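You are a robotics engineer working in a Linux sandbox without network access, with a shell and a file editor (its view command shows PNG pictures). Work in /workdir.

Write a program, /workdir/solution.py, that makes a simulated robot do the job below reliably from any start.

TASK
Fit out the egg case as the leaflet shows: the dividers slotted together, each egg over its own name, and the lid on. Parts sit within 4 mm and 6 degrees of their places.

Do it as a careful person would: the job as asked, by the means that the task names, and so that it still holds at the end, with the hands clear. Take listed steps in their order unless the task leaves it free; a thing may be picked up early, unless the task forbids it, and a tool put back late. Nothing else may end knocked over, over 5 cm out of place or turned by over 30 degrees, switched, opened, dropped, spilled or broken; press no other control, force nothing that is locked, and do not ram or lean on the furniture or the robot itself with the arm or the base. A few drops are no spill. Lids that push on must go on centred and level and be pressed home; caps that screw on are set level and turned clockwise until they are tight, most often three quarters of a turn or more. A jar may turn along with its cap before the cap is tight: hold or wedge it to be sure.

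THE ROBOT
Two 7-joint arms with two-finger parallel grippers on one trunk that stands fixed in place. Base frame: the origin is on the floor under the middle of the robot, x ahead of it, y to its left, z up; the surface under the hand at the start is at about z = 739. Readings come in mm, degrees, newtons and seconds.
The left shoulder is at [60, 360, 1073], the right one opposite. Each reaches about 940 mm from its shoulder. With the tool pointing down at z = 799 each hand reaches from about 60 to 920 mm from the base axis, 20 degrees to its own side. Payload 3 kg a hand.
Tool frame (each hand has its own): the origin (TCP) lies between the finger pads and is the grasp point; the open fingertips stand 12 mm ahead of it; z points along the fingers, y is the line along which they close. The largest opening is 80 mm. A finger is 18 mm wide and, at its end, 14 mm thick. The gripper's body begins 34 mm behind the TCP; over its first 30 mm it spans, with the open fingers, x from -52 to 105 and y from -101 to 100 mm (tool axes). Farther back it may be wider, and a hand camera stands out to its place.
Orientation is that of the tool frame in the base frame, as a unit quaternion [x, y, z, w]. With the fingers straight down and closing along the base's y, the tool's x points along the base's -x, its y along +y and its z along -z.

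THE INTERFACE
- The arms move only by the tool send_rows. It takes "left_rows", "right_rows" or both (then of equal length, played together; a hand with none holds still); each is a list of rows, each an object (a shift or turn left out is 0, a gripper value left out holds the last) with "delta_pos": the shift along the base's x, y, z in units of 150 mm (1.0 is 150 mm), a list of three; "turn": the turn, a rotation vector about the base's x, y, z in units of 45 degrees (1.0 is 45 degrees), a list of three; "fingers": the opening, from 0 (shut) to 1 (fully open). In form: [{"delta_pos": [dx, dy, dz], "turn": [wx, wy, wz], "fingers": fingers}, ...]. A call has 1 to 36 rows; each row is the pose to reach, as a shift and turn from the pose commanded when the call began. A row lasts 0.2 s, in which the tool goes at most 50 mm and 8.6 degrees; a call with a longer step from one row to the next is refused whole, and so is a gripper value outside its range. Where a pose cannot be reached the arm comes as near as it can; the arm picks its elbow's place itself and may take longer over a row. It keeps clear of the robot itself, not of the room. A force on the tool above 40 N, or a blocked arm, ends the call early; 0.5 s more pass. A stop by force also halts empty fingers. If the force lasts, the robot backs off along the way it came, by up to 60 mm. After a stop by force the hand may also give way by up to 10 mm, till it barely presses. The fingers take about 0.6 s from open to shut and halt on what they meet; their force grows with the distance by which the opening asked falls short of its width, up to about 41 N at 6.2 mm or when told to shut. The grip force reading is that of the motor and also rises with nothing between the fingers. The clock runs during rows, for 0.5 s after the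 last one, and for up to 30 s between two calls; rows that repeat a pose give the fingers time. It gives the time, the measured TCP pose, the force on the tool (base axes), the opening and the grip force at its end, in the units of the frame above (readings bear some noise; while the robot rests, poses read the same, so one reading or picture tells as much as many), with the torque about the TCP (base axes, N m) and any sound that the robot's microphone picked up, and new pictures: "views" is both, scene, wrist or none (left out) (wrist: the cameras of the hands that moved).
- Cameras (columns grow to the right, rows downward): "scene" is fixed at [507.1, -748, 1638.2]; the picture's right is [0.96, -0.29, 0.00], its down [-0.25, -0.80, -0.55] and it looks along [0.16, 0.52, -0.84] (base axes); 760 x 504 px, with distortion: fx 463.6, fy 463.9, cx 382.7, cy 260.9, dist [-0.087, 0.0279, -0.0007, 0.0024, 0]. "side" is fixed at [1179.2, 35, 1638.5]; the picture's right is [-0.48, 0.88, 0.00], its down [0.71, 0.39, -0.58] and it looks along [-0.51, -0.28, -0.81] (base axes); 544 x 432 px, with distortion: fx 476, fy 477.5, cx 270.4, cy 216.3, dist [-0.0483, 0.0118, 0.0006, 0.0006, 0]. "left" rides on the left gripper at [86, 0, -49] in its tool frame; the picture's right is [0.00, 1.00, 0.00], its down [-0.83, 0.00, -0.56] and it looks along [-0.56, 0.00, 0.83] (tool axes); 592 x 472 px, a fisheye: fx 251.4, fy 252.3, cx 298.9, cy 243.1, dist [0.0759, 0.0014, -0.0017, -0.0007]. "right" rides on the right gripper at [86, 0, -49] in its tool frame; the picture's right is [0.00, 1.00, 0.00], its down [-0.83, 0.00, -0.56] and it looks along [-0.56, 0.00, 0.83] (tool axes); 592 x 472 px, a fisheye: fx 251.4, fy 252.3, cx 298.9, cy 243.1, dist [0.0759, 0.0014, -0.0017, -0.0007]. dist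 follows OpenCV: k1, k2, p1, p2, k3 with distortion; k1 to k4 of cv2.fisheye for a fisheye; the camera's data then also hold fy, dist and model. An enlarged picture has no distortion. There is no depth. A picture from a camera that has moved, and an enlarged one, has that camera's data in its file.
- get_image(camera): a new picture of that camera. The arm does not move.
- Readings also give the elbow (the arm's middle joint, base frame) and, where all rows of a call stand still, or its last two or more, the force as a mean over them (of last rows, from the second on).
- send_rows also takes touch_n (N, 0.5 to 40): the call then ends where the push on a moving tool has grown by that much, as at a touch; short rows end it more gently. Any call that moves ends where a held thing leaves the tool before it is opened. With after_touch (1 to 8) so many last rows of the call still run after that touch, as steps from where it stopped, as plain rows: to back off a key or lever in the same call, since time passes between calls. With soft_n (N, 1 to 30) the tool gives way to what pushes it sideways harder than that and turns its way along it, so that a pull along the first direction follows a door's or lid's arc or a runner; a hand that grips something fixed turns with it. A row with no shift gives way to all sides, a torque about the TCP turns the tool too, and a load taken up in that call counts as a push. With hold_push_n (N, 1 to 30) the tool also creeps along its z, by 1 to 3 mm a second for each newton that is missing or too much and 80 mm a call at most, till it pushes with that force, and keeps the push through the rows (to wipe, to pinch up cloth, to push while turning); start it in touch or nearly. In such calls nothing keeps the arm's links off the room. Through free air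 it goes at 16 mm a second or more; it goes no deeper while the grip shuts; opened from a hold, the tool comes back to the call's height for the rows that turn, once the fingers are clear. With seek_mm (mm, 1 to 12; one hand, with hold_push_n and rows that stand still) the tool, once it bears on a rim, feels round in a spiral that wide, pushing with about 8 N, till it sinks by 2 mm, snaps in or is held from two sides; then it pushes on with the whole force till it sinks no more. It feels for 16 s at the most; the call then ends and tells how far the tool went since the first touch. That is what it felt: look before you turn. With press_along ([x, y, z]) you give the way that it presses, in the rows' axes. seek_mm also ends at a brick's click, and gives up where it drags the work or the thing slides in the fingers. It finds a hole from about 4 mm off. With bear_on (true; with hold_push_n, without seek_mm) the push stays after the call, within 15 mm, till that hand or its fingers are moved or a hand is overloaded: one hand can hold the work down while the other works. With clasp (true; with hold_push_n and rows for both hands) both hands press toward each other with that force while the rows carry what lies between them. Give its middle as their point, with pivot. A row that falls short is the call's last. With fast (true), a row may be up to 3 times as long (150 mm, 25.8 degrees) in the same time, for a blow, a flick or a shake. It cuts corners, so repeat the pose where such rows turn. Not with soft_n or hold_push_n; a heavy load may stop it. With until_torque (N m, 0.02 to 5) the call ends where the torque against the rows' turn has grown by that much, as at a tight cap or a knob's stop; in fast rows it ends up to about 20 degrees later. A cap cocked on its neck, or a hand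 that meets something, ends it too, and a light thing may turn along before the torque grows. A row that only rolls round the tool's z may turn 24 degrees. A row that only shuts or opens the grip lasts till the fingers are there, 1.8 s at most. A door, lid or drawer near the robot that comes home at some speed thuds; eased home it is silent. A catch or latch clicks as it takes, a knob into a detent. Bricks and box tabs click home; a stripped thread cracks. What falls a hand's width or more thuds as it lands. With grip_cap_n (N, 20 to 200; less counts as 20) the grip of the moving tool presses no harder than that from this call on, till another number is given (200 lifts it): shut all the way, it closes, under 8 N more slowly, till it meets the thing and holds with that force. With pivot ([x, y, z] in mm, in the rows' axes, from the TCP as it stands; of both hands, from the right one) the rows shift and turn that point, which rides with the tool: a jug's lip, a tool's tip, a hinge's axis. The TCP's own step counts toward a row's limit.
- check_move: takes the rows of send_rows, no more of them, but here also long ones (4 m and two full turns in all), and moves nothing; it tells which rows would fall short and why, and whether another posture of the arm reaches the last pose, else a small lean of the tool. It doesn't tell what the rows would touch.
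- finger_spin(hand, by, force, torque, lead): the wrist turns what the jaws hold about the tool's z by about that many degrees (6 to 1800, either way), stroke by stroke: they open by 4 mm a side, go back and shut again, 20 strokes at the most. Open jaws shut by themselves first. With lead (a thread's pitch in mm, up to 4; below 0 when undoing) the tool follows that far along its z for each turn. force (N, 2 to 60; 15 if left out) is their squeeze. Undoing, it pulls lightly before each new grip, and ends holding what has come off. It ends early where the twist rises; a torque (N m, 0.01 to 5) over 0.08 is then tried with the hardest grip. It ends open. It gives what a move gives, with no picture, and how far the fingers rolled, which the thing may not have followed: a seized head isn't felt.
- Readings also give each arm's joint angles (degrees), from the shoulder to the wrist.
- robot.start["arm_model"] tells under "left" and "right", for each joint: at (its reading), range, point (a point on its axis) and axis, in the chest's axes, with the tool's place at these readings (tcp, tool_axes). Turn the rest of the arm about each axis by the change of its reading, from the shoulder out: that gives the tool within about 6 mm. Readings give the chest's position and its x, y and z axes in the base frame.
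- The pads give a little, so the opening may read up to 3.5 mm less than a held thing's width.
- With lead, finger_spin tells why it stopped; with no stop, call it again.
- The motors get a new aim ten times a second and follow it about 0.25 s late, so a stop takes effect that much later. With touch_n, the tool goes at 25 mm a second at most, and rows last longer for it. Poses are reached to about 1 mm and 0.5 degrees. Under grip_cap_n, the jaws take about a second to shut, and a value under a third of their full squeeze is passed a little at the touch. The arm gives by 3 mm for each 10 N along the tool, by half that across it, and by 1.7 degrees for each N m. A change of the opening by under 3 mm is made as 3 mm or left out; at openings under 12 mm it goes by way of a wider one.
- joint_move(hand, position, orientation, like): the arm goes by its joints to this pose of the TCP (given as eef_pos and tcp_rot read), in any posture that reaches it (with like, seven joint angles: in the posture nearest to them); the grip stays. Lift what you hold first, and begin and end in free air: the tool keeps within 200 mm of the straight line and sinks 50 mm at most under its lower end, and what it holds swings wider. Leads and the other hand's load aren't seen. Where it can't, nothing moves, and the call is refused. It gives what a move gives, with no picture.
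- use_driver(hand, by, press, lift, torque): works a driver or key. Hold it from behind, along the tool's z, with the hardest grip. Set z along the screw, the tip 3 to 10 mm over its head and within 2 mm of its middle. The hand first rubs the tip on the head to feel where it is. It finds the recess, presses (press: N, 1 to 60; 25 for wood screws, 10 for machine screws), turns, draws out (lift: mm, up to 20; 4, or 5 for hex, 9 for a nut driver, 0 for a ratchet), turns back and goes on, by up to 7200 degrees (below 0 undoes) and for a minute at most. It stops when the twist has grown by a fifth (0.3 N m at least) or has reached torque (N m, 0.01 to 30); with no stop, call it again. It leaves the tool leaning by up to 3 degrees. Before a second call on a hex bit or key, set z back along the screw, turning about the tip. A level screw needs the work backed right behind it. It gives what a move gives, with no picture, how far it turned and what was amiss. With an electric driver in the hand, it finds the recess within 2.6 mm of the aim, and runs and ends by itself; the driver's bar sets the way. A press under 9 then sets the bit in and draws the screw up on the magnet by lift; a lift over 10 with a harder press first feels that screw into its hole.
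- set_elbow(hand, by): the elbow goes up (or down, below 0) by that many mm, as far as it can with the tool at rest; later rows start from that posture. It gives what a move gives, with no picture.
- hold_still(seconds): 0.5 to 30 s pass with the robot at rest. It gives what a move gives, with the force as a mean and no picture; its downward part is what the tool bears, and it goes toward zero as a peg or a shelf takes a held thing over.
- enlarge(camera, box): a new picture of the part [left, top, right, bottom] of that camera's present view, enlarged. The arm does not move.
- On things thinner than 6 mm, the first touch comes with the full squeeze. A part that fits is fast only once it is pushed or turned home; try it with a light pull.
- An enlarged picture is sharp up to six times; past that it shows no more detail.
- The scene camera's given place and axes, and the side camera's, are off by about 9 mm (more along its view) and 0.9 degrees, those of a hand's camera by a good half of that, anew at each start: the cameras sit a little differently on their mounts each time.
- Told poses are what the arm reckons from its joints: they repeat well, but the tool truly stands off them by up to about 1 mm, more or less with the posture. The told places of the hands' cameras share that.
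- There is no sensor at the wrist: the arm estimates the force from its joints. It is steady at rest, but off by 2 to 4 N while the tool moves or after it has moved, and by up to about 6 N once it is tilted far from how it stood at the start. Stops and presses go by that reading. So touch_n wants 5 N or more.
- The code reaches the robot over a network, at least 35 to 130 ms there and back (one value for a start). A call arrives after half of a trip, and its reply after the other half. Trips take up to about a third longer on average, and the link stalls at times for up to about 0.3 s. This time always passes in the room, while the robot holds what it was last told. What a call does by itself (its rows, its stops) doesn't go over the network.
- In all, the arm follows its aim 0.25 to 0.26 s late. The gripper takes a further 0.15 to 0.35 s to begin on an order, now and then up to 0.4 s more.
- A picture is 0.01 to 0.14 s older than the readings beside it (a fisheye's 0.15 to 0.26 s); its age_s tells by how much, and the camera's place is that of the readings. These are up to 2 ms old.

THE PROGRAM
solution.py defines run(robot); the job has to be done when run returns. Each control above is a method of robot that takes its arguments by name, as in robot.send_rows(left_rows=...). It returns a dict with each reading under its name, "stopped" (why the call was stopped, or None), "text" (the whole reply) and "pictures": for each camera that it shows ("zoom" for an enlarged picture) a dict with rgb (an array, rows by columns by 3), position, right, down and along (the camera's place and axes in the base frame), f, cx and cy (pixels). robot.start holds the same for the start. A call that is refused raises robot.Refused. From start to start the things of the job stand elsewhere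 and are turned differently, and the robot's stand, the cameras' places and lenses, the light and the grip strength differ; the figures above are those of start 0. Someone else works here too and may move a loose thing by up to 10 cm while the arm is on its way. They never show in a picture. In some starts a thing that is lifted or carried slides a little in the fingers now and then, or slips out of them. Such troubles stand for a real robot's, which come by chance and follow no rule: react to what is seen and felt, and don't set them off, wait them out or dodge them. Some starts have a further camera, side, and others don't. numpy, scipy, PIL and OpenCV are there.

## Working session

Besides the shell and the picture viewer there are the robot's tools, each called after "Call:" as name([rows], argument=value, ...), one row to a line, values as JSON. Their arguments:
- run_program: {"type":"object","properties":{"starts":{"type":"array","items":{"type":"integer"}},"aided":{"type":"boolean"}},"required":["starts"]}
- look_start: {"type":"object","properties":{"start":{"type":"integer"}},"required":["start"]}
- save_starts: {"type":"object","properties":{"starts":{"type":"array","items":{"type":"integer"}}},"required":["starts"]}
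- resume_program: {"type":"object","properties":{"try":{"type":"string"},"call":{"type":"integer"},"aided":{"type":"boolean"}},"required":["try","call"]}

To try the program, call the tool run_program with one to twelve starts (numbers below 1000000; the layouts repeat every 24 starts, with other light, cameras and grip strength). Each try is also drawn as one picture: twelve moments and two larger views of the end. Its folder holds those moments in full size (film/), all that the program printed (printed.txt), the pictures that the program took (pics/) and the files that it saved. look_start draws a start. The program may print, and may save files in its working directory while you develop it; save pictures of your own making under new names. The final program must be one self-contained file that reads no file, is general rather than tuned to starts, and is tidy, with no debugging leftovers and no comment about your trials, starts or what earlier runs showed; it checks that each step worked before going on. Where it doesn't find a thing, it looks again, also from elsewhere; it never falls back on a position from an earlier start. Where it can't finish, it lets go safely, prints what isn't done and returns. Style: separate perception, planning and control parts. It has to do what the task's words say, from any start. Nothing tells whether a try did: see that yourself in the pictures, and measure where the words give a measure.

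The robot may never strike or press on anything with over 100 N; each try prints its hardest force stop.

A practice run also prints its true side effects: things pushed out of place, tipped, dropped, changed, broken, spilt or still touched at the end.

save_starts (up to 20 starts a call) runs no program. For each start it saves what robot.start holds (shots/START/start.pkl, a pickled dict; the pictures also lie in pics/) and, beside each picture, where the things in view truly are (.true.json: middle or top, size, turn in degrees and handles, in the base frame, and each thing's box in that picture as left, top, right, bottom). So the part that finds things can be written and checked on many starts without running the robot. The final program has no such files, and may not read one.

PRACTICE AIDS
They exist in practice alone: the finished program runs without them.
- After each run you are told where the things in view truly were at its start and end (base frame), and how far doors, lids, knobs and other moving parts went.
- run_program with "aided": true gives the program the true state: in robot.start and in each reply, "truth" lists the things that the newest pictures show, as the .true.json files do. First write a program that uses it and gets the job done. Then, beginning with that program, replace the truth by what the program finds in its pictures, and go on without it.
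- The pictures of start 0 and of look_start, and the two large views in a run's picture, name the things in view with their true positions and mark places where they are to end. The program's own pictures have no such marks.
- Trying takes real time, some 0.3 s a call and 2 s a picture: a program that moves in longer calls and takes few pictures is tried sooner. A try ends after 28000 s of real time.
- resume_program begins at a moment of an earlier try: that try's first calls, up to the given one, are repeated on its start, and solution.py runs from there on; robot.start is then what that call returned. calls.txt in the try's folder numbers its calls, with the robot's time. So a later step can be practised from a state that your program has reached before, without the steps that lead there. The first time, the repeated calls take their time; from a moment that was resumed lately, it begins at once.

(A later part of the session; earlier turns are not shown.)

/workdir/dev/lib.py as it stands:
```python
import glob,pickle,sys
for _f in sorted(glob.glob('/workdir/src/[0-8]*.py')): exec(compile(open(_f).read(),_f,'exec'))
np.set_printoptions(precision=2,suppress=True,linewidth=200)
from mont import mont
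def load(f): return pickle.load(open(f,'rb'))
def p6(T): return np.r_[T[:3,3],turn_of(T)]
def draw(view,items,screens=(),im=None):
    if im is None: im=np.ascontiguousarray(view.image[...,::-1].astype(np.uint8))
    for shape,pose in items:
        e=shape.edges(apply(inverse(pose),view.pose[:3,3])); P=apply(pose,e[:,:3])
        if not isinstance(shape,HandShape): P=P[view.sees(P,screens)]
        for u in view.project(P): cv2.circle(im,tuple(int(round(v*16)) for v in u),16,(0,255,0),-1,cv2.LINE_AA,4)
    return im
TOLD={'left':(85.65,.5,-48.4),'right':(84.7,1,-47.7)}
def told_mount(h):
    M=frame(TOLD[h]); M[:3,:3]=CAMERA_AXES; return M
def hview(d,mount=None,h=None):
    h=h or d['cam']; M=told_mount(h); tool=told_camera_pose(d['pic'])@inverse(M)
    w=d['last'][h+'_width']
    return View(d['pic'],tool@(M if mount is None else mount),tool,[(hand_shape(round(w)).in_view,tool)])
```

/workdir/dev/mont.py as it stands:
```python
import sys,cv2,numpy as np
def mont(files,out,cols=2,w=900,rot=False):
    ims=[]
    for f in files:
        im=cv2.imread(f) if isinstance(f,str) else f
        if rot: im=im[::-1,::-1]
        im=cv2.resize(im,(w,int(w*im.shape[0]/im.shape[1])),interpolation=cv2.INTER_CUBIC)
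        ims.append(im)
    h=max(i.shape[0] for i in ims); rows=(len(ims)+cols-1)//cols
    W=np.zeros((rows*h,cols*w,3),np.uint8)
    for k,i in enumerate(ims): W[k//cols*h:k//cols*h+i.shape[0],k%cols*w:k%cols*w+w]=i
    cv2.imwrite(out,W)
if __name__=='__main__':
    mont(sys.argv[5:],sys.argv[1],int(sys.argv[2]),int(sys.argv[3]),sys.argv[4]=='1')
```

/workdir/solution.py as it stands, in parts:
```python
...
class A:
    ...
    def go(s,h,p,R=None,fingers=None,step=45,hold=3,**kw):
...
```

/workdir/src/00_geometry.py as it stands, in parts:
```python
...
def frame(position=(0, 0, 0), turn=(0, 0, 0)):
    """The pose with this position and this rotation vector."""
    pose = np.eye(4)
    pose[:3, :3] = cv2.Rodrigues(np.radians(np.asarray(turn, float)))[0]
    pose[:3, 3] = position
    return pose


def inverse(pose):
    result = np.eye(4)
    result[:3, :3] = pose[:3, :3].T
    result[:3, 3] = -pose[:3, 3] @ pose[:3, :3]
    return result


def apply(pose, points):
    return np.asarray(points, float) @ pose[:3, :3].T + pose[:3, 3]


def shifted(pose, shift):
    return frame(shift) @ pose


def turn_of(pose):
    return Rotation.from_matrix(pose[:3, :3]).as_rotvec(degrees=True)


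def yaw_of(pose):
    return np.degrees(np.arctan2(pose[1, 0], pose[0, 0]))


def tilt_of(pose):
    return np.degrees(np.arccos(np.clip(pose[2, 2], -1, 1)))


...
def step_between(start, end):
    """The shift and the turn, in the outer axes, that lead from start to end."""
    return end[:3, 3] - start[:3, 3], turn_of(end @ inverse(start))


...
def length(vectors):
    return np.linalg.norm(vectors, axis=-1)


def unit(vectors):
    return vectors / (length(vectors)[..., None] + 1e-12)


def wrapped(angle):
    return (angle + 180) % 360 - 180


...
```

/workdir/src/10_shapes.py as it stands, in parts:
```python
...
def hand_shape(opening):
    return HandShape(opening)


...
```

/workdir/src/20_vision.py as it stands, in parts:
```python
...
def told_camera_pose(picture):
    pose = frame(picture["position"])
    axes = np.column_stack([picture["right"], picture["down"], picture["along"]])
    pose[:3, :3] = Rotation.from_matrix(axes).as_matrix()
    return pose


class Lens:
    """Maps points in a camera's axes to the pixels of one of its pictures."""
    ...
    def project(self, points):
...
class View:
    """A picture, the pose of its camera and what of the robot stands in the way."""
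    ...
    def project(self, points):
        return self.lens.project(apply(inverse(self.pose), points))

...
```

View /workdir/pics/a.png

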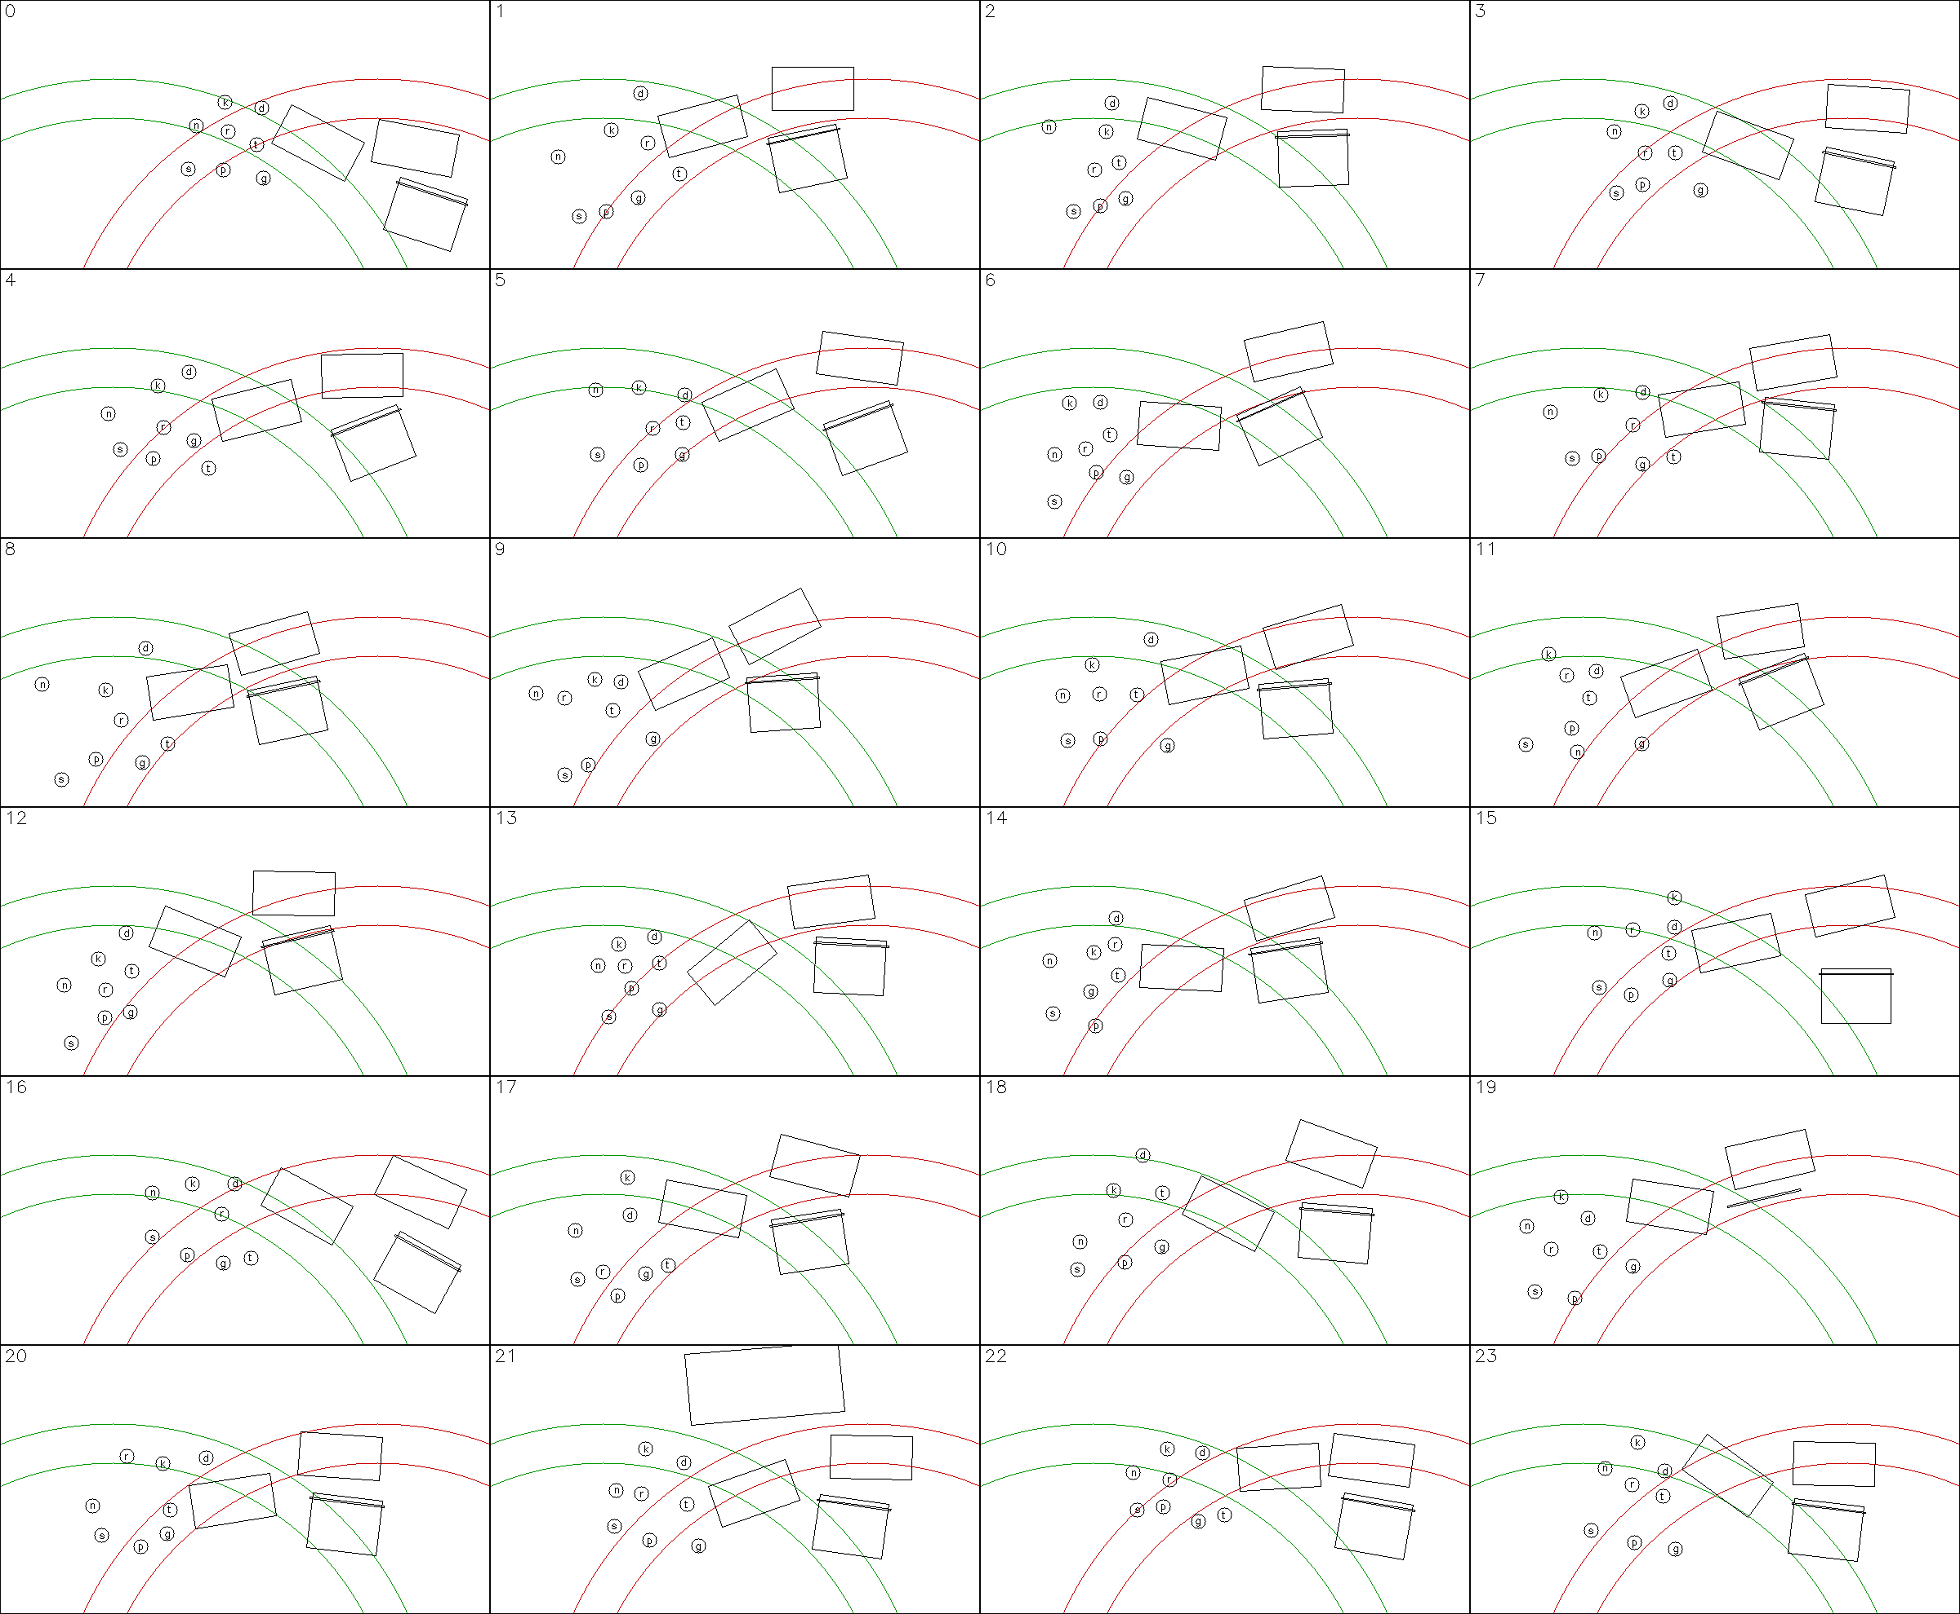

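```bash
cd /workdir/dev && cat > t2.py <<'E'
from lib import *
for s in range(0,40,4):
    st=load(f'../shots/{s}/start.pkl'); o=[]
    for h in('left','right'):
        T=frame(st[h+'_eef_pos']); T[:3,:3]=Rotation.from_quat(st[h+'_tcp_rot']).as_matrix()
        T2=T.copy(); T2[:3,:3]=Rotation.from_matrix(np.array(st['chest axes']).T@np.array(st['arm_model'][h]['tool_axes']).T).as_matrix()
        C=told_camera_pose(st['pictures'][h])
        o+=[p6(inverse(T2)@C@inverse(told_mount(h))),turn_of(inverse(T)@T2)]
    print(s,*o,st['chest position'],st['arm_model']['left']['point'][0])
print({k:v for k,v in st['pictures']['left'].items() if k!='rgb'})
E
python3 t2.py; cat ../runs/006_start0/calls.txt | tail -3; ls -la --time-style=full-iso ../runs/006_start0/p0.pkl ../runs/006_start0/g7.pkl ../runs/006_start0/solution.py ../runs/006_start0/film.png; grep -h -A12 leaflet ../shots/21/pics/*.true.json | head -30
```

```text
0 [-0.05 -0.04 -0.    0.02 -0.01  0.01] [-0.    0.01  0.06] [-0.08  0.24  0.27  0.01 -0.    0.  ] [-0.01  0.03  0.06] [0.0, 0.0, 1072.9] [60.0, 360.0, 0.0]
4 [-0.04  0.03  0.02 -0.    0.03 -0.04] [ 0.01 -0.02  0.01] [-0.21  0.1  -0.25 -0.    0.05 -0.03] [ 0.03 -0.06 -0.03] [0.1, 0.0, 1072.9] [60.0, 360.0, 0.0]
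8 [ 0.19 -0.06 -0.43 -0.04 -0.08  0.  ] [-0.01  0.01  0.05] [-0.03  0.02 -0.35 -0.03 -0.04  0.01] [0.   0.01 0.  ] [-0.1, -0.0, 1072.9] [60.0, 360.0, 0.0]
12 [-0.15  0.31  0.15 -0.   -0.   -0.04] [ 0.04 -0.01  0.06] [-0.02 -0.04 -0.14 -0.01 -0.01 -0.03] [ 0.01 -0.02 -0.01] [0.1, -0.1, 1073.0] [60.0, 360.0, 0.0]
16 [-0.06  0.22 -0.03 -0.1   0.1  -0.08] [-0.01  0.01  0.04] [-0.16  0.32  0.15 -0.11  0.13 -0.08] [-0.06  0.04 -0.04] [-0.1, -0.2, 1073.0] [60.0, 360.0, 0.0]
20 [-0.38 -0.01 -0.16  0.07 -0.11 -0.01] [-0.03 -0.05 -0.01] [-0.02 -0.24 -0.12  0.08 -0.1  -0.01] [ 0.03 -0.05 -0.03] [-0.0, 0.0, 1073.0] [60.0, 360.0, 0.0]
24 [-0.06  0.05 -0.49  0.01 -0.1   0.05] [-0.06 -0.02  0.  ] [ 0.13 -0.22 -0.33 -0.   -0.1   0.04] [ 0.01  0.01 -0.03] [-0.0, 0.2, 1073.0] [60.0, 360.0, 0.0]
28 [ 0.03 -0.21 -0.03  0.03  0.03  0.03] [-0.01 -0.05 -0.04] [-0.01  0.17  0.05  0.03  0.03  0.04] [ 0.02 -0.05 -0.03] [-0.2, 0.1, 1073.1] [60.0, 360.0, 0.0]
32 [ 0.26  0.27  0.22  0.03  0.01 -0.08] [ 0.01 -0.    0.01] [-0.09  0.05  0.09  0.03  0.01 -0.08] [ 0.03  0.01 -0.02] [0.0, -0.1, 1073.1] [60.0, 360.0, 0.0]
36 [-0.28 -0.17 -0.15  0.01 -0.    0.07] [ 0.   -0.03  0.04] [ 0.02  0.14  0.02 -0.01  0.    0.07] [0.01 0.01 0.05] [0.0, 0.1, 1073.0] [60.0, 360.0, 0.0]
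{'position': array([ 400.2,  451.3, 1101.6]), 'right': array([ 0.,  1., -0.]), 'down': array([ 0.83, -0.  ,  0.56]), 'along': array([ 0.56, -0.  , -0.83]), 'f': 251.4, 'cx': 298.9, 'cy': 243.1, 'fy': 252.3, 'dist': array([ 0.08,  0.  , -0.  , -0.  ]), 'model': 'fisheye', 'age_s': 0.196}
95 179.0 s send_rows
96 180.8 s send_rows
97 182.9 s send_rows
-rw-r--r-- 1 agent agent 1305848 1970-01-01 00:00:00.000000000 +0000 ../runs/006_start0/film.png
-rw-r--r-- 1 agent agent 1057677 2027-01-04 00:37:09.898448843 +0000 ../runs/006_start0/g7.pkl
-rw-r--r-- 1 agent agent 1058112 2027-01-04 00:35:23.514423232 +0000 ../runs/006_start0/p0.pkl
-rw-r--r-- 1 agent agent    4936 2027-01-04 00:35:12.837459365 +0000 ../runs/006_start0/solution.py
{"time_s": 0.0, "things": [{"name": "egg case", "centre": [749.0, -52.0, 773.0], "size": [222.0, 118.0, 56.0], "yaw": -71.0, "tilt": 0, "foot_top_z": [745.0, 801.0], "box": [84, 203, 204, 300]}, {"name": "long divider", "centre": [717.0, -324.0, 765.0], "size": [203.0, 4.0, 24.0], "yaw": -98.0, "tilt": 0, "foot_top_z": [753.0, 777.0], "box": [21, 230, 82, 248]}, {"name": "short divider", "centre": [599.0, -306.0, 765.0], "size": [98.0, 4.0, 24.0], "yaw": -98.0, "tilt": 0, "foot_top_z": [753.0, 777.0], "box": [15, 184, 51, 201]}, {"name": "short divider", "centre": [638.0, -312.0, 765.0], "size": [98.0, 4.0, 24.0], "yaw": -98.0, "tilt": 0, "foot_top_z": [753.0, 777.0], "box": [21, 201, 56, 217]}, {"name": "short divider", "centre": [678.0, -318.0, 765.0], "size": [98.0, 4.0, 24.0], "yaw": -98.0, "tilt": 0, "foot_top_z": [753.0, 777.0], "box": [27, 218, 61, 232]}, {"name": "boxed thrush egg", "centre": [719.0, 131.0, 760.0], "size": [42.0, 42.0, 31.0], "yaw": -97.0, "tilt": 0, "foot_top_z": [745.0, 776.0], "box": [214, 222, 238, 245]}, {"name": "boxed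 dove egg", "centre": [833.0, 139.0, 762.0], "size": [42.0, 42.0, 34.0], "yaw": -115.0, "tilt": 0, "foot_top_z": [745.0, 779.0], "box": [229, 271, 250, 292]}, {"name": "boxed plover egg", "centre": [621.0, 233.0, 765.0], "size": [42.0, 42.0, 41.0], "yaw": -78.0, "tilt": 0, "foot_top_z": [745.0, 785.0], "box": [266, 167, 293, 195]}, {"name": "boxed rook egg", "centre": [747.0, 254.0, 764.0], "size": [42.0, 42.0, 39.0], "yaw": -126.0, "tilt": 0, "foot_top_z": [745.0, 784.0], "box": [282, 236, 306, 261]}, {"name": "boxed kestrel egg", "centre": [869.0, 243.0, 764.0], "size": [42.0, 42.0, 38.0], "yaw": -72.0, "tilt": 0, "foot_top_z": [745.0, 783.0], "box": [280, 285, 300, 307]}, {"name": "boxed grebe egg", "centre": [605.0, 99.0, 763.0], "size": [42.0, 42.0, 38.0], "yaw": -85.0, "tilt": 0, "foot_top_z": [745.0, 782.0], "box": [182, 160, 211, 188]}, {"name": "boxed nightjar egg", "centre": [757.0, 323.0, 762.0], "size": [42.0, 42.0, 35.0], "yaw": -93.0, "tilt": 0, "foot_top_z": [745.0, 779.0], "box": [320, 240, 344, 263]}, {"name": "boxed starling egg", "centre": [660.0, 328.0, 761.0], "size": [42.0, 42.0, 33.0], "yaw": -85.0, "tilt": 0, "foot_top_z": [745.0, 778.0], "box": [326, 190, 352, 217]}, {"name": "glazed lid", "centre": [846.0, -372.0, 762.0], "size": [222.0, 118.0, 34.0], "yaw": -91.0, "tilt": 0, "foot_top_z": [745.0, 779.0], "box": [29, 258, 101, 298]}, {"name": "divider rack", "centre": [658.0, -315.0, 753.0], "size": [190.0, 150.0, 17.0], "yaw": -98.0, "tilt": 0, "foot_top_z": [745.0, 762.0], "box": [8, 167, 88, 246]}, {"name": "egg case leaflet", "centre": [1049.0, -81.0, 877.0], "size": [420.0, 193.0, 265.0], "yaw": -85.0, "tilt": 0, "foot_top_z": [745.0, 1010.0], "box": [83, 299, 262, 450]}]}
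--
{"time_s": 0.0, "things": [{"name": "egg case", "centre": [749.0, -52.0, 773.0], "size": [222.0, 118.0, 56.0], "yaw": -71.0, "tilt": 0, "foot_top_z": [745.0, 801.0], "box": [298, 146, 472, 281]}, {"name": "long divider", "centre": [717.0, -324.0, 765.0], "size": [203.0, 4.0, 24.0], "yaw": -98.0, "tilt": 0, "foot_top_z": [753.0, 777.0], "box": [123, 180, 265, 214]}, {"name": "short divider", "centre": [599.0, -306.0, 765.0], "size": [98.0, 4.0, 24.0], "yaw": -98.0, "tilt": 0, "foot_top_z": [753.0, 777.0], "box": [144, 94, 231, 122]}, {"name": "short divider", "centre": [638.0, -312.0, 765.0], "size": [98.0, 4.0, 24.0], "yaw": -98.0, "tilt": 0, "foot_top_z": [753.0, 777.0], "box": [146, 127, 229, 153]}, {"name": "short divider", "centre": [678.0, -318.0, 765.0], "size": [98.0, 4.0, 24.0], "yaw": -98.0, "tilt": 0, "foot_top_z": [753.0, 777.0], "box": [151, 158, 229, 182]}, {"name": "boxed thrush egg", "centre": [719.0, 131.0, 760.0], "size": [42.0, 42.0, 31.0], "yaw": -97.0, "tilt": 0, "foot_top_z": [745.0, 776.0], "box": [476, 184, 503, 213]}, {"name": "boxed dove egg", "centre": [833.0, 139.0, 762.0], "size": [42.0, 42.0, 34.0], "yaw": -115.0, "tilt": 0, "foot_top_z": [745.0, 779.0], "box": [459, 244, 482, 268]}, {"name": "boxed plover egg", "centre": [621.0, 233.0, 765.0], "size": [42.0, 42.0, 41.0], "yaw": -78.0, "tilt": 0, "foot_top_z": [745.0, 785.0], "box": [535, 131, 571, 168]}, {"name": "boxed rook egg", "centre": [747.0, 254.0, 764.0], "size": [42.0, 42.0, 39.0], "yaw": -126.0, "tilt": 0, "foot_top_z": [745.0, 784.0], "box": [521, 203, 546, 231]}, {"name": "boxed kestrel egg", "centre": [869.0, 243.0, 764.0], "size": [42.0, 42.0, 38.0], "yaw": -72.0, "tilt": 0, "foot_top_z": [745.0, 783.0], "box": [492, 258, 515, 281]}, {"name": "boxed grebe egg", "centre": [605.0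, 99.0, 763.0], "size": [42.0, 42.0, 38.0], "yaw": -85.0, "tilt": 0, "foot_top_z": [745.0, 782.0], "box": [477, 104, 517, 145]}, {"name": "boxed nightjar egg", "centre": [757.0, 323.0, 762.0], "size": [42.0, 42.0, 35.0], "yaw": -93.0, "tilt": 0, "foot_top_z": [745.0, 779.0], "box": [543, 210, 563, 233]}, {"name": "boxed starling egg", "centre": [660.0, 328.0, 761.0], "size": [42.0, 42.0, 33.0], "yaw": -85.0, "tilt": 0, "foot_top_z": [745.0, 778.0], "box": [560, 162, 586, 192]}, {"name": "glazed lid", "centre": [846.0, -372.0, 762.0], "size": [222.0, 118.0, 34.0], "yaw": -91.0, "tilt": 0, "foot_top_z": [745.0, 779.0], "box": [119, 234, 251, 292]}, {"name": "divider rack", "centre": [658.0, -315.0, 753.0], "size": [190.0, 150.0, 17.0], "yaw": -98.0, "tilt": 0, "foot_top_z": [745.0, 762.0], "box": [111, 75, 269, 211]}, {"name": "egg case leaflet", "centre": [1049.0, -81.0, 877.0], "size": [420.0, 193.0, 265.0], "yaw": -85.0, "tilt": 0, "foot_top_z": [745.0, 1010.0], "box": [227, 291, 469, 447]}]}
--
{"time_s": 0.0, "things": [{"name": "egg case", "centre": [749.0, -52.0, 773.0], "size": [222.0, 118.0, 56.0], "yaw": -71.0, "tilt": 0, "foot_top_z": [745.0, 801.0], "box": [318, 190, 399, 305]}, {"name": "long divider", "centre": [717.0, -324.0, 765.0], "size": [203.0, 4.0, 24.0], "yaw": -98.0, "tilt": 0, "foot_top_z": [753.0, 777.0], "box": [372, 118, 392, 188]}, {"name": "short divider", "centre": [599.0, -306.0, 765.0], "size": [98.0, 4.0, 24.0], "yaw": -98.0, "tilt": 0, "foot_top_z": [753.0, 777.0], "box": [428, 140, 438, 179]}, {"name": "short divider", "centre": [638.0, -312.0, 765.0], "size": [98.0, 4.0, 24.0], "yaw": -98.0, "tilt": 0, "foot_top_z": [753.0, 777.0], "box": [412, 138, 422, 175]}, {"name": "short divider", "centre": [678.0, -318.0, 765.0], "size": [98.0, 4.0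, 24.0], "yaw": -98.0, "tilt": 0, "foot_top_z": [753.0, 777.0], "box": [394, 139, 405, 173]}, {"name": "boxed thrush egg", "centre": [719.0, 131.0, 760.0], "size": [42.0, 42.0, 31.0], "yaw": -97.0, "tilt": 0, "foot_top_z": [745.0, 776.0], "box": [354, 322, 376, 345]}, {"name": "boxed dove egg", "centre": [833.0, 139.0, 762.0], "size": [42.0, 42.0, 34.0], "yaw": -115.0, "tilt": 0, "foot_top_z": [745.0, 779.0], "box": [294, 322, 317, 344]}, {"name": "boxed plover egg", "centre": [621.0, 233.0, 765.0], "size": [42.0, 42.0, 41.0], "yaw": -78.0, "tilt": 0, "foot_top_z": [745.0, 785.0], "box": [402, 374, 426, 401]}, {"name": "boxed rook egg", "centre": [747.0, 254.0, 764.0], "size": [42.0, 42.0, 39.0], "yaw": -126.0, "tilt": 0, "foot_top_z": [745.0, 784.0], "box": [331, 382, 356, 407]}, {"name": "boxed kestrel egg", "centre": [869.0, 243.0, 764.0], "size": [42.0, 42.0, 38.0], "yaw": -72.0, "tilt": 0, "foot_top_z": [745.0, 783.0], "box": [265, 370, 289, 396]}, {"name": "boxed grebe egg", "centre": [605.0, 99.0, 763.0], "size": [42.0, 42.0, 38.0], "yaw": -85.0, "tilt": 0, "foot_top_z": [745.0, 782.0], "box": [414, 309, 437, 332]}, {"name": "boxed nightjar egg", "centre": [757.0, 323.0, 762.0], "size": [42.0, 42.0, 35.0], "yaw": -93.0, "tilt": 0, "foot_top_z": [745.0, 779.0], "box": [321, 421, 346, 447]}, {"name": "boxed starling egg", "centre": [660.0, 328.0, 761.0], "size": [42.0, 42.0, 33.0], "yaw": -85.0, "tilt": 0, "foot_top_z": [745.0, 778.0], "box": [377, 427, 401, 454]}, {"name": "glazed lid", "centre": [846.0, -372.0, 762.0], "size": [222.0, 118.0, 34.0], "yaw": -91.0, "tilt": 0, "foot_top_z": [745.0, 779.0], "box": [299, 103, 361, 174]}, {"name": "divider rack", "centre": [658.0, -315.0, 753.0], "size": [190.0, 150.0, 17.0], "yaw": -98.0, "tilt": 0, "foot_top_z": [745.0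, 762.0], "box": [368, 126, 445, 196]}, {"name": "egg case leaflet", "centre": [1049.0, -81.0, 877.0], "size": [420.0, 193.0, 265.0], "yaw": -85.0, "tilt": 0, "foot_top_z": [745.0, 1010.0], "box": [122, 69, 277, 323]}]}
--
{"time_s": 0.0, "things": [{"name": "egg case", "centre": [749.0, -52.0, 773.0], "size": [222.0, 118.0, 56.0], "yaw": -71.0, "tilt": 0, "foot_top_z": [745.0, 801.0], "box": [219, 189, 279, 246]}, {"name": "long divider", "centre": [717.0, -324.0, 765.0], "size": [203.0, 4.0, 24.0], "yaw": -98.0, "tilt": 0, "foot_top_z": [753.0, 777.0], "box": [289, 167, 336, 197]}, {"name": "short divider", "centre": [599.0, -306.0, 765.0], "size": [98.0, 4.0, 24.0], "yaw": -98.0, "tilt": 0, "foot_top_z": [753.0, 777.0], "box": [322, 195, 345, 213]}, {"name": "short divider", "centre": [638.0, -312.0, 765.0], "size": [98.0, 4.0, 24.0], "yaw": -98.0, "tilt": 0, "foot_top_z": [753.0, 777.0], "box": [315, 187, 338, 206]}, {"name": "short divider", "centre": [678.0, -318.0, 765.0], "size": [98.0, 4.0, 24.0], "yaw": -98.0, "tilt": 0, "foot_top_z": [753.0, 777.0], "box": [308, 181, 331, 198]}, {"name": "boxed thrush egg", "centre": [719.0, 131.0, 760.0], "size": [42.0, 42.0, 31.0], "yaw": -97.0, "tilt": 0, "foot_top_z": [745.0, 776.0], "box": [206, 251, 219, 263]}, {"name": "boxed dove egg", "centre": [833.0, 139.0, 762.0], "size": [42.0, 42.0, 34.0], "yaw": -115.0, "tilt": 0, "foot_top_z": [745.0, 779.0]}, {"name": "boxed plover egg", "centre": [621.0, 233.0, 765.0], "size": [42.0, 42.0, 41.0], "yaw": -78.0, "tilt": 0, "foot_top_z": [745.0, 785.0], "box": [200, 287, 214, 302]}, {"name": "boxed rook egg", "centre": [747.0, 254.0, 764.0], "size": [42.0, 42.0, 39.0], "yaw": -126.0, "tilt": 0, "foot_top_z": [745.0, 784.0], "box": [169, 267, 183, 281]}, {"name": "boxed kestrel egg",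 "centre": [869.0, 243.0, 764.0], "size": [42.0, 42.0, 38.0], "yaw": -72.0, "tilt": 0, "foot_top_z": [745.0, 783.0], "box": [149, 241, 161, 255]}, {"name": "boxed grebe egg", "centre": [605.0, 99.0, 763.0], "size": [42.0, 42.0, 38.0], "yaw": -85.0, "tilt": 0, "foot_top_z": [745.0, 782.0]}, {"name": "boxed nightjar egg", "centre": [757.0, 323.0, 762.0], "size": [42.0, 42.0, 35.0], "yaw": -93.0, "tilt": 0, "foot_top_z": [745.0, 779.0], "box": [149, 278, 163, 292]}, {"name": "boxed starling egg", "centre": [660.0, 328.0, 761.0], "size": [42.0, 42.0, 33.0], "yaw": -85.0, "tilt": 0, "foot_top_z": [745.0, 778.0], "box": [167, 299, 182, 314]}, {"name": "glazed lid", "centre": [846.0, -372.0, 762.0], "size": [222.0, 118.0, 34.0], "yaw": -91.0, "tilt": 0, "foot_top_z": [745.0, 779.0], "box": [263, 150, 329, 183]}, {"name": "divider rack", "centre": [658.0, -315.0, 753.0], "size": [190.0, 150.0, 17.0], "yaw": -98.0, "tilt": 0, "foot_top_z": [745.0, 762.0], "box": [290, 174, 357, 222]}, {"name": "egg case leaflet", "centre": [1049.0, -81.0, 877.0], "size": [420.0, 193.0, 265.0], "yaw": -85.0, "tilt": 0, "foot_top_z": [745.0, 1010.0], "box": [131, 78, 258, 214]}]}
```

```bash
cd /workdir && python3 dev/mont.py pics/a.png 4 480 1 $(for s in 0 8 13 14 19 21; do ls shots/$s/pics/*left.png shots/$s/pics/*right.png; done)
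```

```text
(no output)
```

View /workdir/pics/a.png

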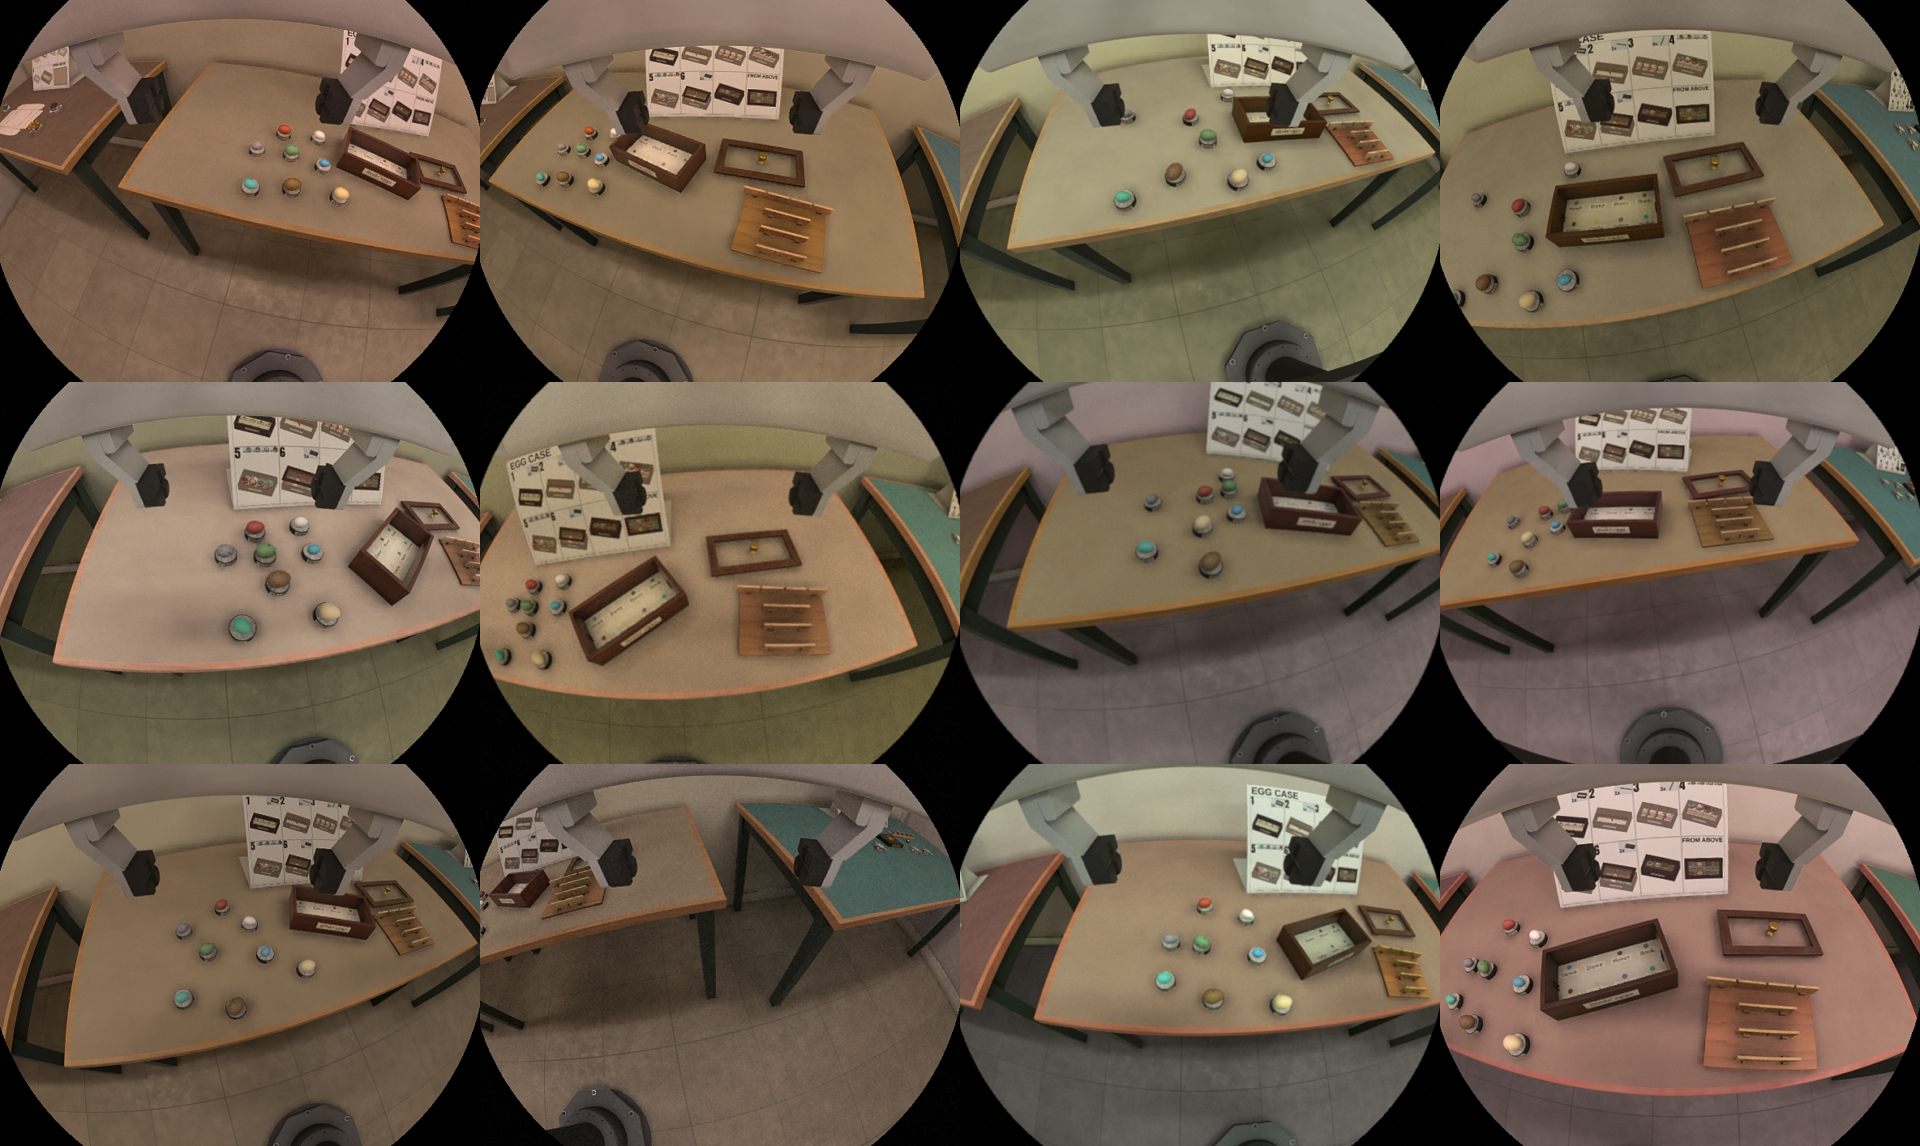

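```bash
cd /workdir && cat > src/40_reach.py <<'E'

# =============================================================================
# Planning: what an arm reaches
# =============================================================================

DOWN = frame(turn=180 * Y)  # fingers down, camera toward the robot


def tool_pose(position, yaw=0.0, lean=(0, 0, 0)):
    """The tool pointing down, turned by the yaw and then leaned by a rotation vector."""
    return frame(position, lean) @ frame(turn=yaw * Z) @ DOWN


def lean_of(tool):
    return unit(np.cross(tool[:3, 2], Z)) * (180 - tilt_of(tool))


class Reach:
    """The limits of one arm, taken from the robot's own model of it."""

    def __init__(self, start, side):
        model = start["arm_model"][side]
        joints = np.array(model["point"], float)
        shoulder, elbow, wrist = joints[1], joints[3], joints[5]
        fingers = np.array(model["tool_axes"][2], float)
        self.shoulder = shoulder + start["chest position"]
        self.upper_arm, self.forearm = length(elbow - shoulder), length(wrist - elbow)
        self.hand = (model["tcp"] - wrist) @ fingers
        self.crank = length(model["tcp"] - wrist - self.hand * fingers)
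        low, high = model["range"][6]
        self.easy_twist = -(low + high) / 2 * np.sign(model["axis"][6] @ fingers)
        self.twist_range = (high - low) / 2

    def bearing(self, tool):
        x, y = tool[:2, 3] - self.shoulder[:2]
        return np.degrees(np.arctan2(y, x))

    def twist(self, tool):
        """How far the last joint stands from the middle of its range."""
        yaw = yaw_of(frame(turn=-lean_of(tool)) @ tool @ DOWN)
        return wrapped(yaw - self.bearing(tool) - self.easy_twist)

    def yaw(self, tool):
        """The tool's yaw, counted on past half a turn the way the wrist has to go."""
        return self.bearing(tool) + self.easy_twist + self.twist(tool)

    def slack(self, tool):
        """How much further the arm could stretch at this pose; below 0 if it can't get there."""
        fingers = tool[:3, 2]
        flange = tool[:3, 3] - self.hand * fingers - self.shoulder
        wrist = flange - self.crank * unit(flange - (flange @ fingers) * fingers)
        span = length(wrist)
        slack = self.upper_arm + self.forearm - span
        if slack < 0:
            return slack
        at_wrist = (span ** 2 + self.forearm ** 2 - self.upper_arm ** 2) / (2 * span * self.forearm)
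        bend = np.degrees(np.arccos(unit(wrist) @ fingers) - np.arccos(min(at_wrist, 1.0)))
        if not 0 < bend < 150 or abs(self.twist(tool)) > self.twist_range - 15:
            return -100.0
        return slack
E
cat > src/60_arm.py <<'E'

# =============================================================================
# Control: one arm with its fingers and its camera
# =============================================================================

ROW_TIME, ROW_SHIFT, ROW_TURN, CALL_ROWS = 0.2, 46.0, 7.5, 36
FULL_OPENING = 80.0


class Setback(Exception):
    """A step did not work out. The job may look again and have another go."""


class Arm:
    def __init__(self, robot, side):
        self.robot, self.side = robot, side
        self.reach = Reach(robot.start, side)
        self.mount = frame((86, 0, -49))
        self.mount[:3, :3] = CAMERA_AXES
        self.note(robot.start)

    def note(self, reply):
        self.pose = frame(reply[self.side + "_eef_pos"])
        self.pose[:3, :3] = Rotation.from_quat(reply[self.side + "_tcp_rot"]).as_matrix()
        self.opening = reply[self.side + "_width"]
        self.force = np.array(reply[self.side + "_ft_force"])
        self.stopped = reply["stopped"]

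    def send(self, rows, **options):
        try:
            self.note(self.robot.send_rows(**{self.side + "_rows": rows}, **options))
        except self.robot.Refused as refusal:
            raise Setback(f"the {self.side} arm refused a move: {refusal}") from refusal

    def play(self, poses, opening=None, **options):
        """Go through the poses, one a row, in as few calls as may be, or until stopped."""
        poses, start = list(poses), self.pose
        while poses:
            rows, turn = [], np.zeros(3)
            while poses and len(rows) < CALL_ROWS and length(turn) < 130:
                last = poses.pop(0)
                shift, turn = step_between(start, last)
                rows.append({"delta_pos": (shift / 150).tolist(), "turn": (turn / 45).tolist()})
                if opening is not None:
                    rows[-1]["fingers"] = opening / FULL_OPENING
            self.send(rows, **options)
            if self.stopped:
                return
            start = last

    def way(self, start, end, row_shift=ROW_SHIFT, eased=True):
        """Poses for the rows of a straight move that keeps the wrist within its range."""
        first, last = (np.r_[pose[:3, 3], self.reach.yaw(pose), lean_of(pose)]
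                       for pose in (start, end))
        change = last - first
        rows = max(length(change[:3]) / row_shift,
                   (length(change[3:]) + 0.4 * length(change[4:])) / ROW_TURN)
        speeds = np.ones(max(1, int(np.ceil(rows))))
        if eased:
            speeds = np.convolve(speeds, (1, 1, 1))
        stations = first + np.cumsum(speeds)[:, None] / speeds.sum() * change
        return [tool_pose(station[:3], station[3], station[4:]) for station in stations]

    def move(self, *stations, opening=None, row_shift=ROW_SHIFT):
        """Move through free air by way of the stations and come to rest at the last."""
        poses = []
        for start, end in zip((self.pose, *stations), stations):
            poses += self.way(start, end, row_shift)
        self.play(poses + [poses[-1]] * 2, opening)
        shift, turn = step_between(self.pose, stations[-1])
        if self.stopped or length(shift) > 8 or length(turn) > 4:
            raise Setback(f"the {self.side} hand did not get through: {self.stopped}")

    def feel(self, end, force=6.0, speed=15.0):
        """Move slowly toward a pose. Tells whether something was touched on the way."""
        poses = self.way(self.pose, end, speed * ROW_TIME, eased=False)
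        self.play(poses + poses[-1:], touch_n=force)
        return bool(self.stopped)

    def set_fingers(self, opening, **options):
        self.send([{"fingers": min(opening / FULL_OPENING, 1.0)}], **options)

    def look(self, points=None):
        """A view from the hand's camera, enlarged round the points if there are any."""
        if points is None:
            picture = self.robot.get_image(camera=self.side)["pictures"][self.side]
            self.lens = Lens(picture)
        else:
            pixels = self.lens.project(apply(inverse(self.pose @ self.mount), points))
            low = np.clip(pixels.min(axis=0) - 8, (60, 10), self.lens.size - (120, 120))
            high = np.clip(pixels.max(axis=0) + 8, low + 50, self.lens.size - (60, 60))
            box = [int(value) for value in (*low, *high)]
            picture = self.robot.enlarge(camera=self.side, box=box)["pictures"]["zoom"]
        # The camera's axes are told more finely than the tool's.
        self.pose[:3, :3] = told_camera_pose(picture)[:3, :3] @ CAMERA_AXES.T
        tool = self.pose.copy()
        return View(picture, tool @ self.mount, tool,
                    [(hand_shape(round(self.opening)).in_view, tool)])
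E
cat > dev/debug.py <<'E'

# ---- development wrapper (never part of the final file) ----
import pickle as _pk, time as _time
np.set_printoptions(precision=2, suppress=True, linewidth=200)
_LOG = open('log.txt', 'w'); _T0 = _time.time()
def dbg(*a): print(*a, file=_LOG, flush=True)
def p6(T): return np.r_[T[:3, 3], turn_of(T)]
class _Spy:
    def __init__(s, robot):
        s.r = robot; s.start = robot.start; s.Refused = robot.Refused; s.n = 0; s.last = robot.start; s.truth = robot.start.get('truth')
        global SPY; SPY = s
    def __getattr__(s, name):
        f = getattr(s.r, name)
        def call(**kw):
            r = f(**kw); s.n += 1
            if r.get('truth'): s.truth = r['truth']
            if name in ('get_image', 'enlarge'):
                p = dict(list(r['pictures'].values())[0]); rgb = p.pop('rgb')
                cv2.imwrite(f'v{s.n:04d}.jpg', rgb[..., ::-1], [cv2.IMWRITE_JPEG_QUALITY, 97, cv2.IMWRITE_JPEG_SAMPLING_FACTOR, cv2.IMWRITE_JPEG_SAMPLING_FACTOR_444])
                with open('views.pkl', 'ab') as o:
                    _pk.dump(dict(n=s.n, pic=p, cam=kw['camera'], box=kw.get('box'), truth=r.get('truth'), state=_state(), last={k: v for k, v in s.last.items() if k not in ('pictures', 'truth', 'text', 'arm_model')}), o)
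                dbg(f'#{s.n}', name, kw)
            elif 'clock' in r:
                s.last = r
                for h in ('left', 'right'):
                    if h + '_rows' in kw or kw.get('hand') == h:
                        extra = [l for l in r['text'].split('\n') if 'sound' in l or 'heard' in l or 'short' in l]
                        dbg(f'#{s.n}', r['clock'], h[0], len(kw.get(h + '_rows', ())), {k: v for k, v in kw.items() if 'rows' not in k} or '', r[h + '_eef_pos'], 'F', r[h + '_ft_force'], 'w', r[h + '_width'], 'q', [int(v) for v in r[h + '_joint angles']], (r['stopped'] or '')[:130], *extra)
            return r
        return call
def _state(): return None
E
cat > dev/collect.py <<'E'
def run(robot):
    robot=_Spy(robot)
    L,R=Arm(robot,'left'),Arm(robot,'right')
    T={}
    for a,s in((L,1),(R,-1)):
        a.move(tool_pose((660,250*s,1010)))
    for a in (L,R):
        a.look()
        for t in robot.truth: T[t['name']]=t
        a.look(apply(a.pose,hand_shape(80).fixed_edges[:,:3]*1.15+(0,0,0)).tolist()+apply(a.pose,[(15,0,20),(-15,0,-12)]).tolist())
    c=T['egg case']; C=frame((*c['centre'][:2],c['foot_top_z'][0]),c['yaw']*Z)
    R.move(tool_pose((450,-480,1000)))
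    for a,s in((L,1),(R,-1)):
        for dy in(-40,25,80):
            yaw=a.reach.bearing(C)-s*dy
            P=tool_pose(C[:3,3]+150*Z,yaw); P=shifted(P,-30*P[:3,0])
            out=unit((P[:3,3]-a.reach.shoulder)*(1,1,0))
            while a.reach.slack(P)<25 and a.reach.slack(P)!=-100: P=shifted(P,-5*out)
            a.move(P); a.look(apply(C,CASE.corners))
        a.move(tool_pose((450,480*s,1000)))
    print('real',_time.time()-_T0)
E
cat > build.sh <<'E'
#!/bin/bash
# build.sh [extra files appended]
cd /workdir; (for f in src/*.py; do cat $f; echo; done | sed -e :a -e '/^\n*$/{$d;N;ba' -e '}'; cat "$@" </dev/null) > solution.py; python3 -c "import ast;ast.parse(open('solution.py').read())"; wc -l solution.py
E
chmod +x build.sh; ./build.sh dev/debug.py dev/collect.py
```

```text
806 solution.py
```

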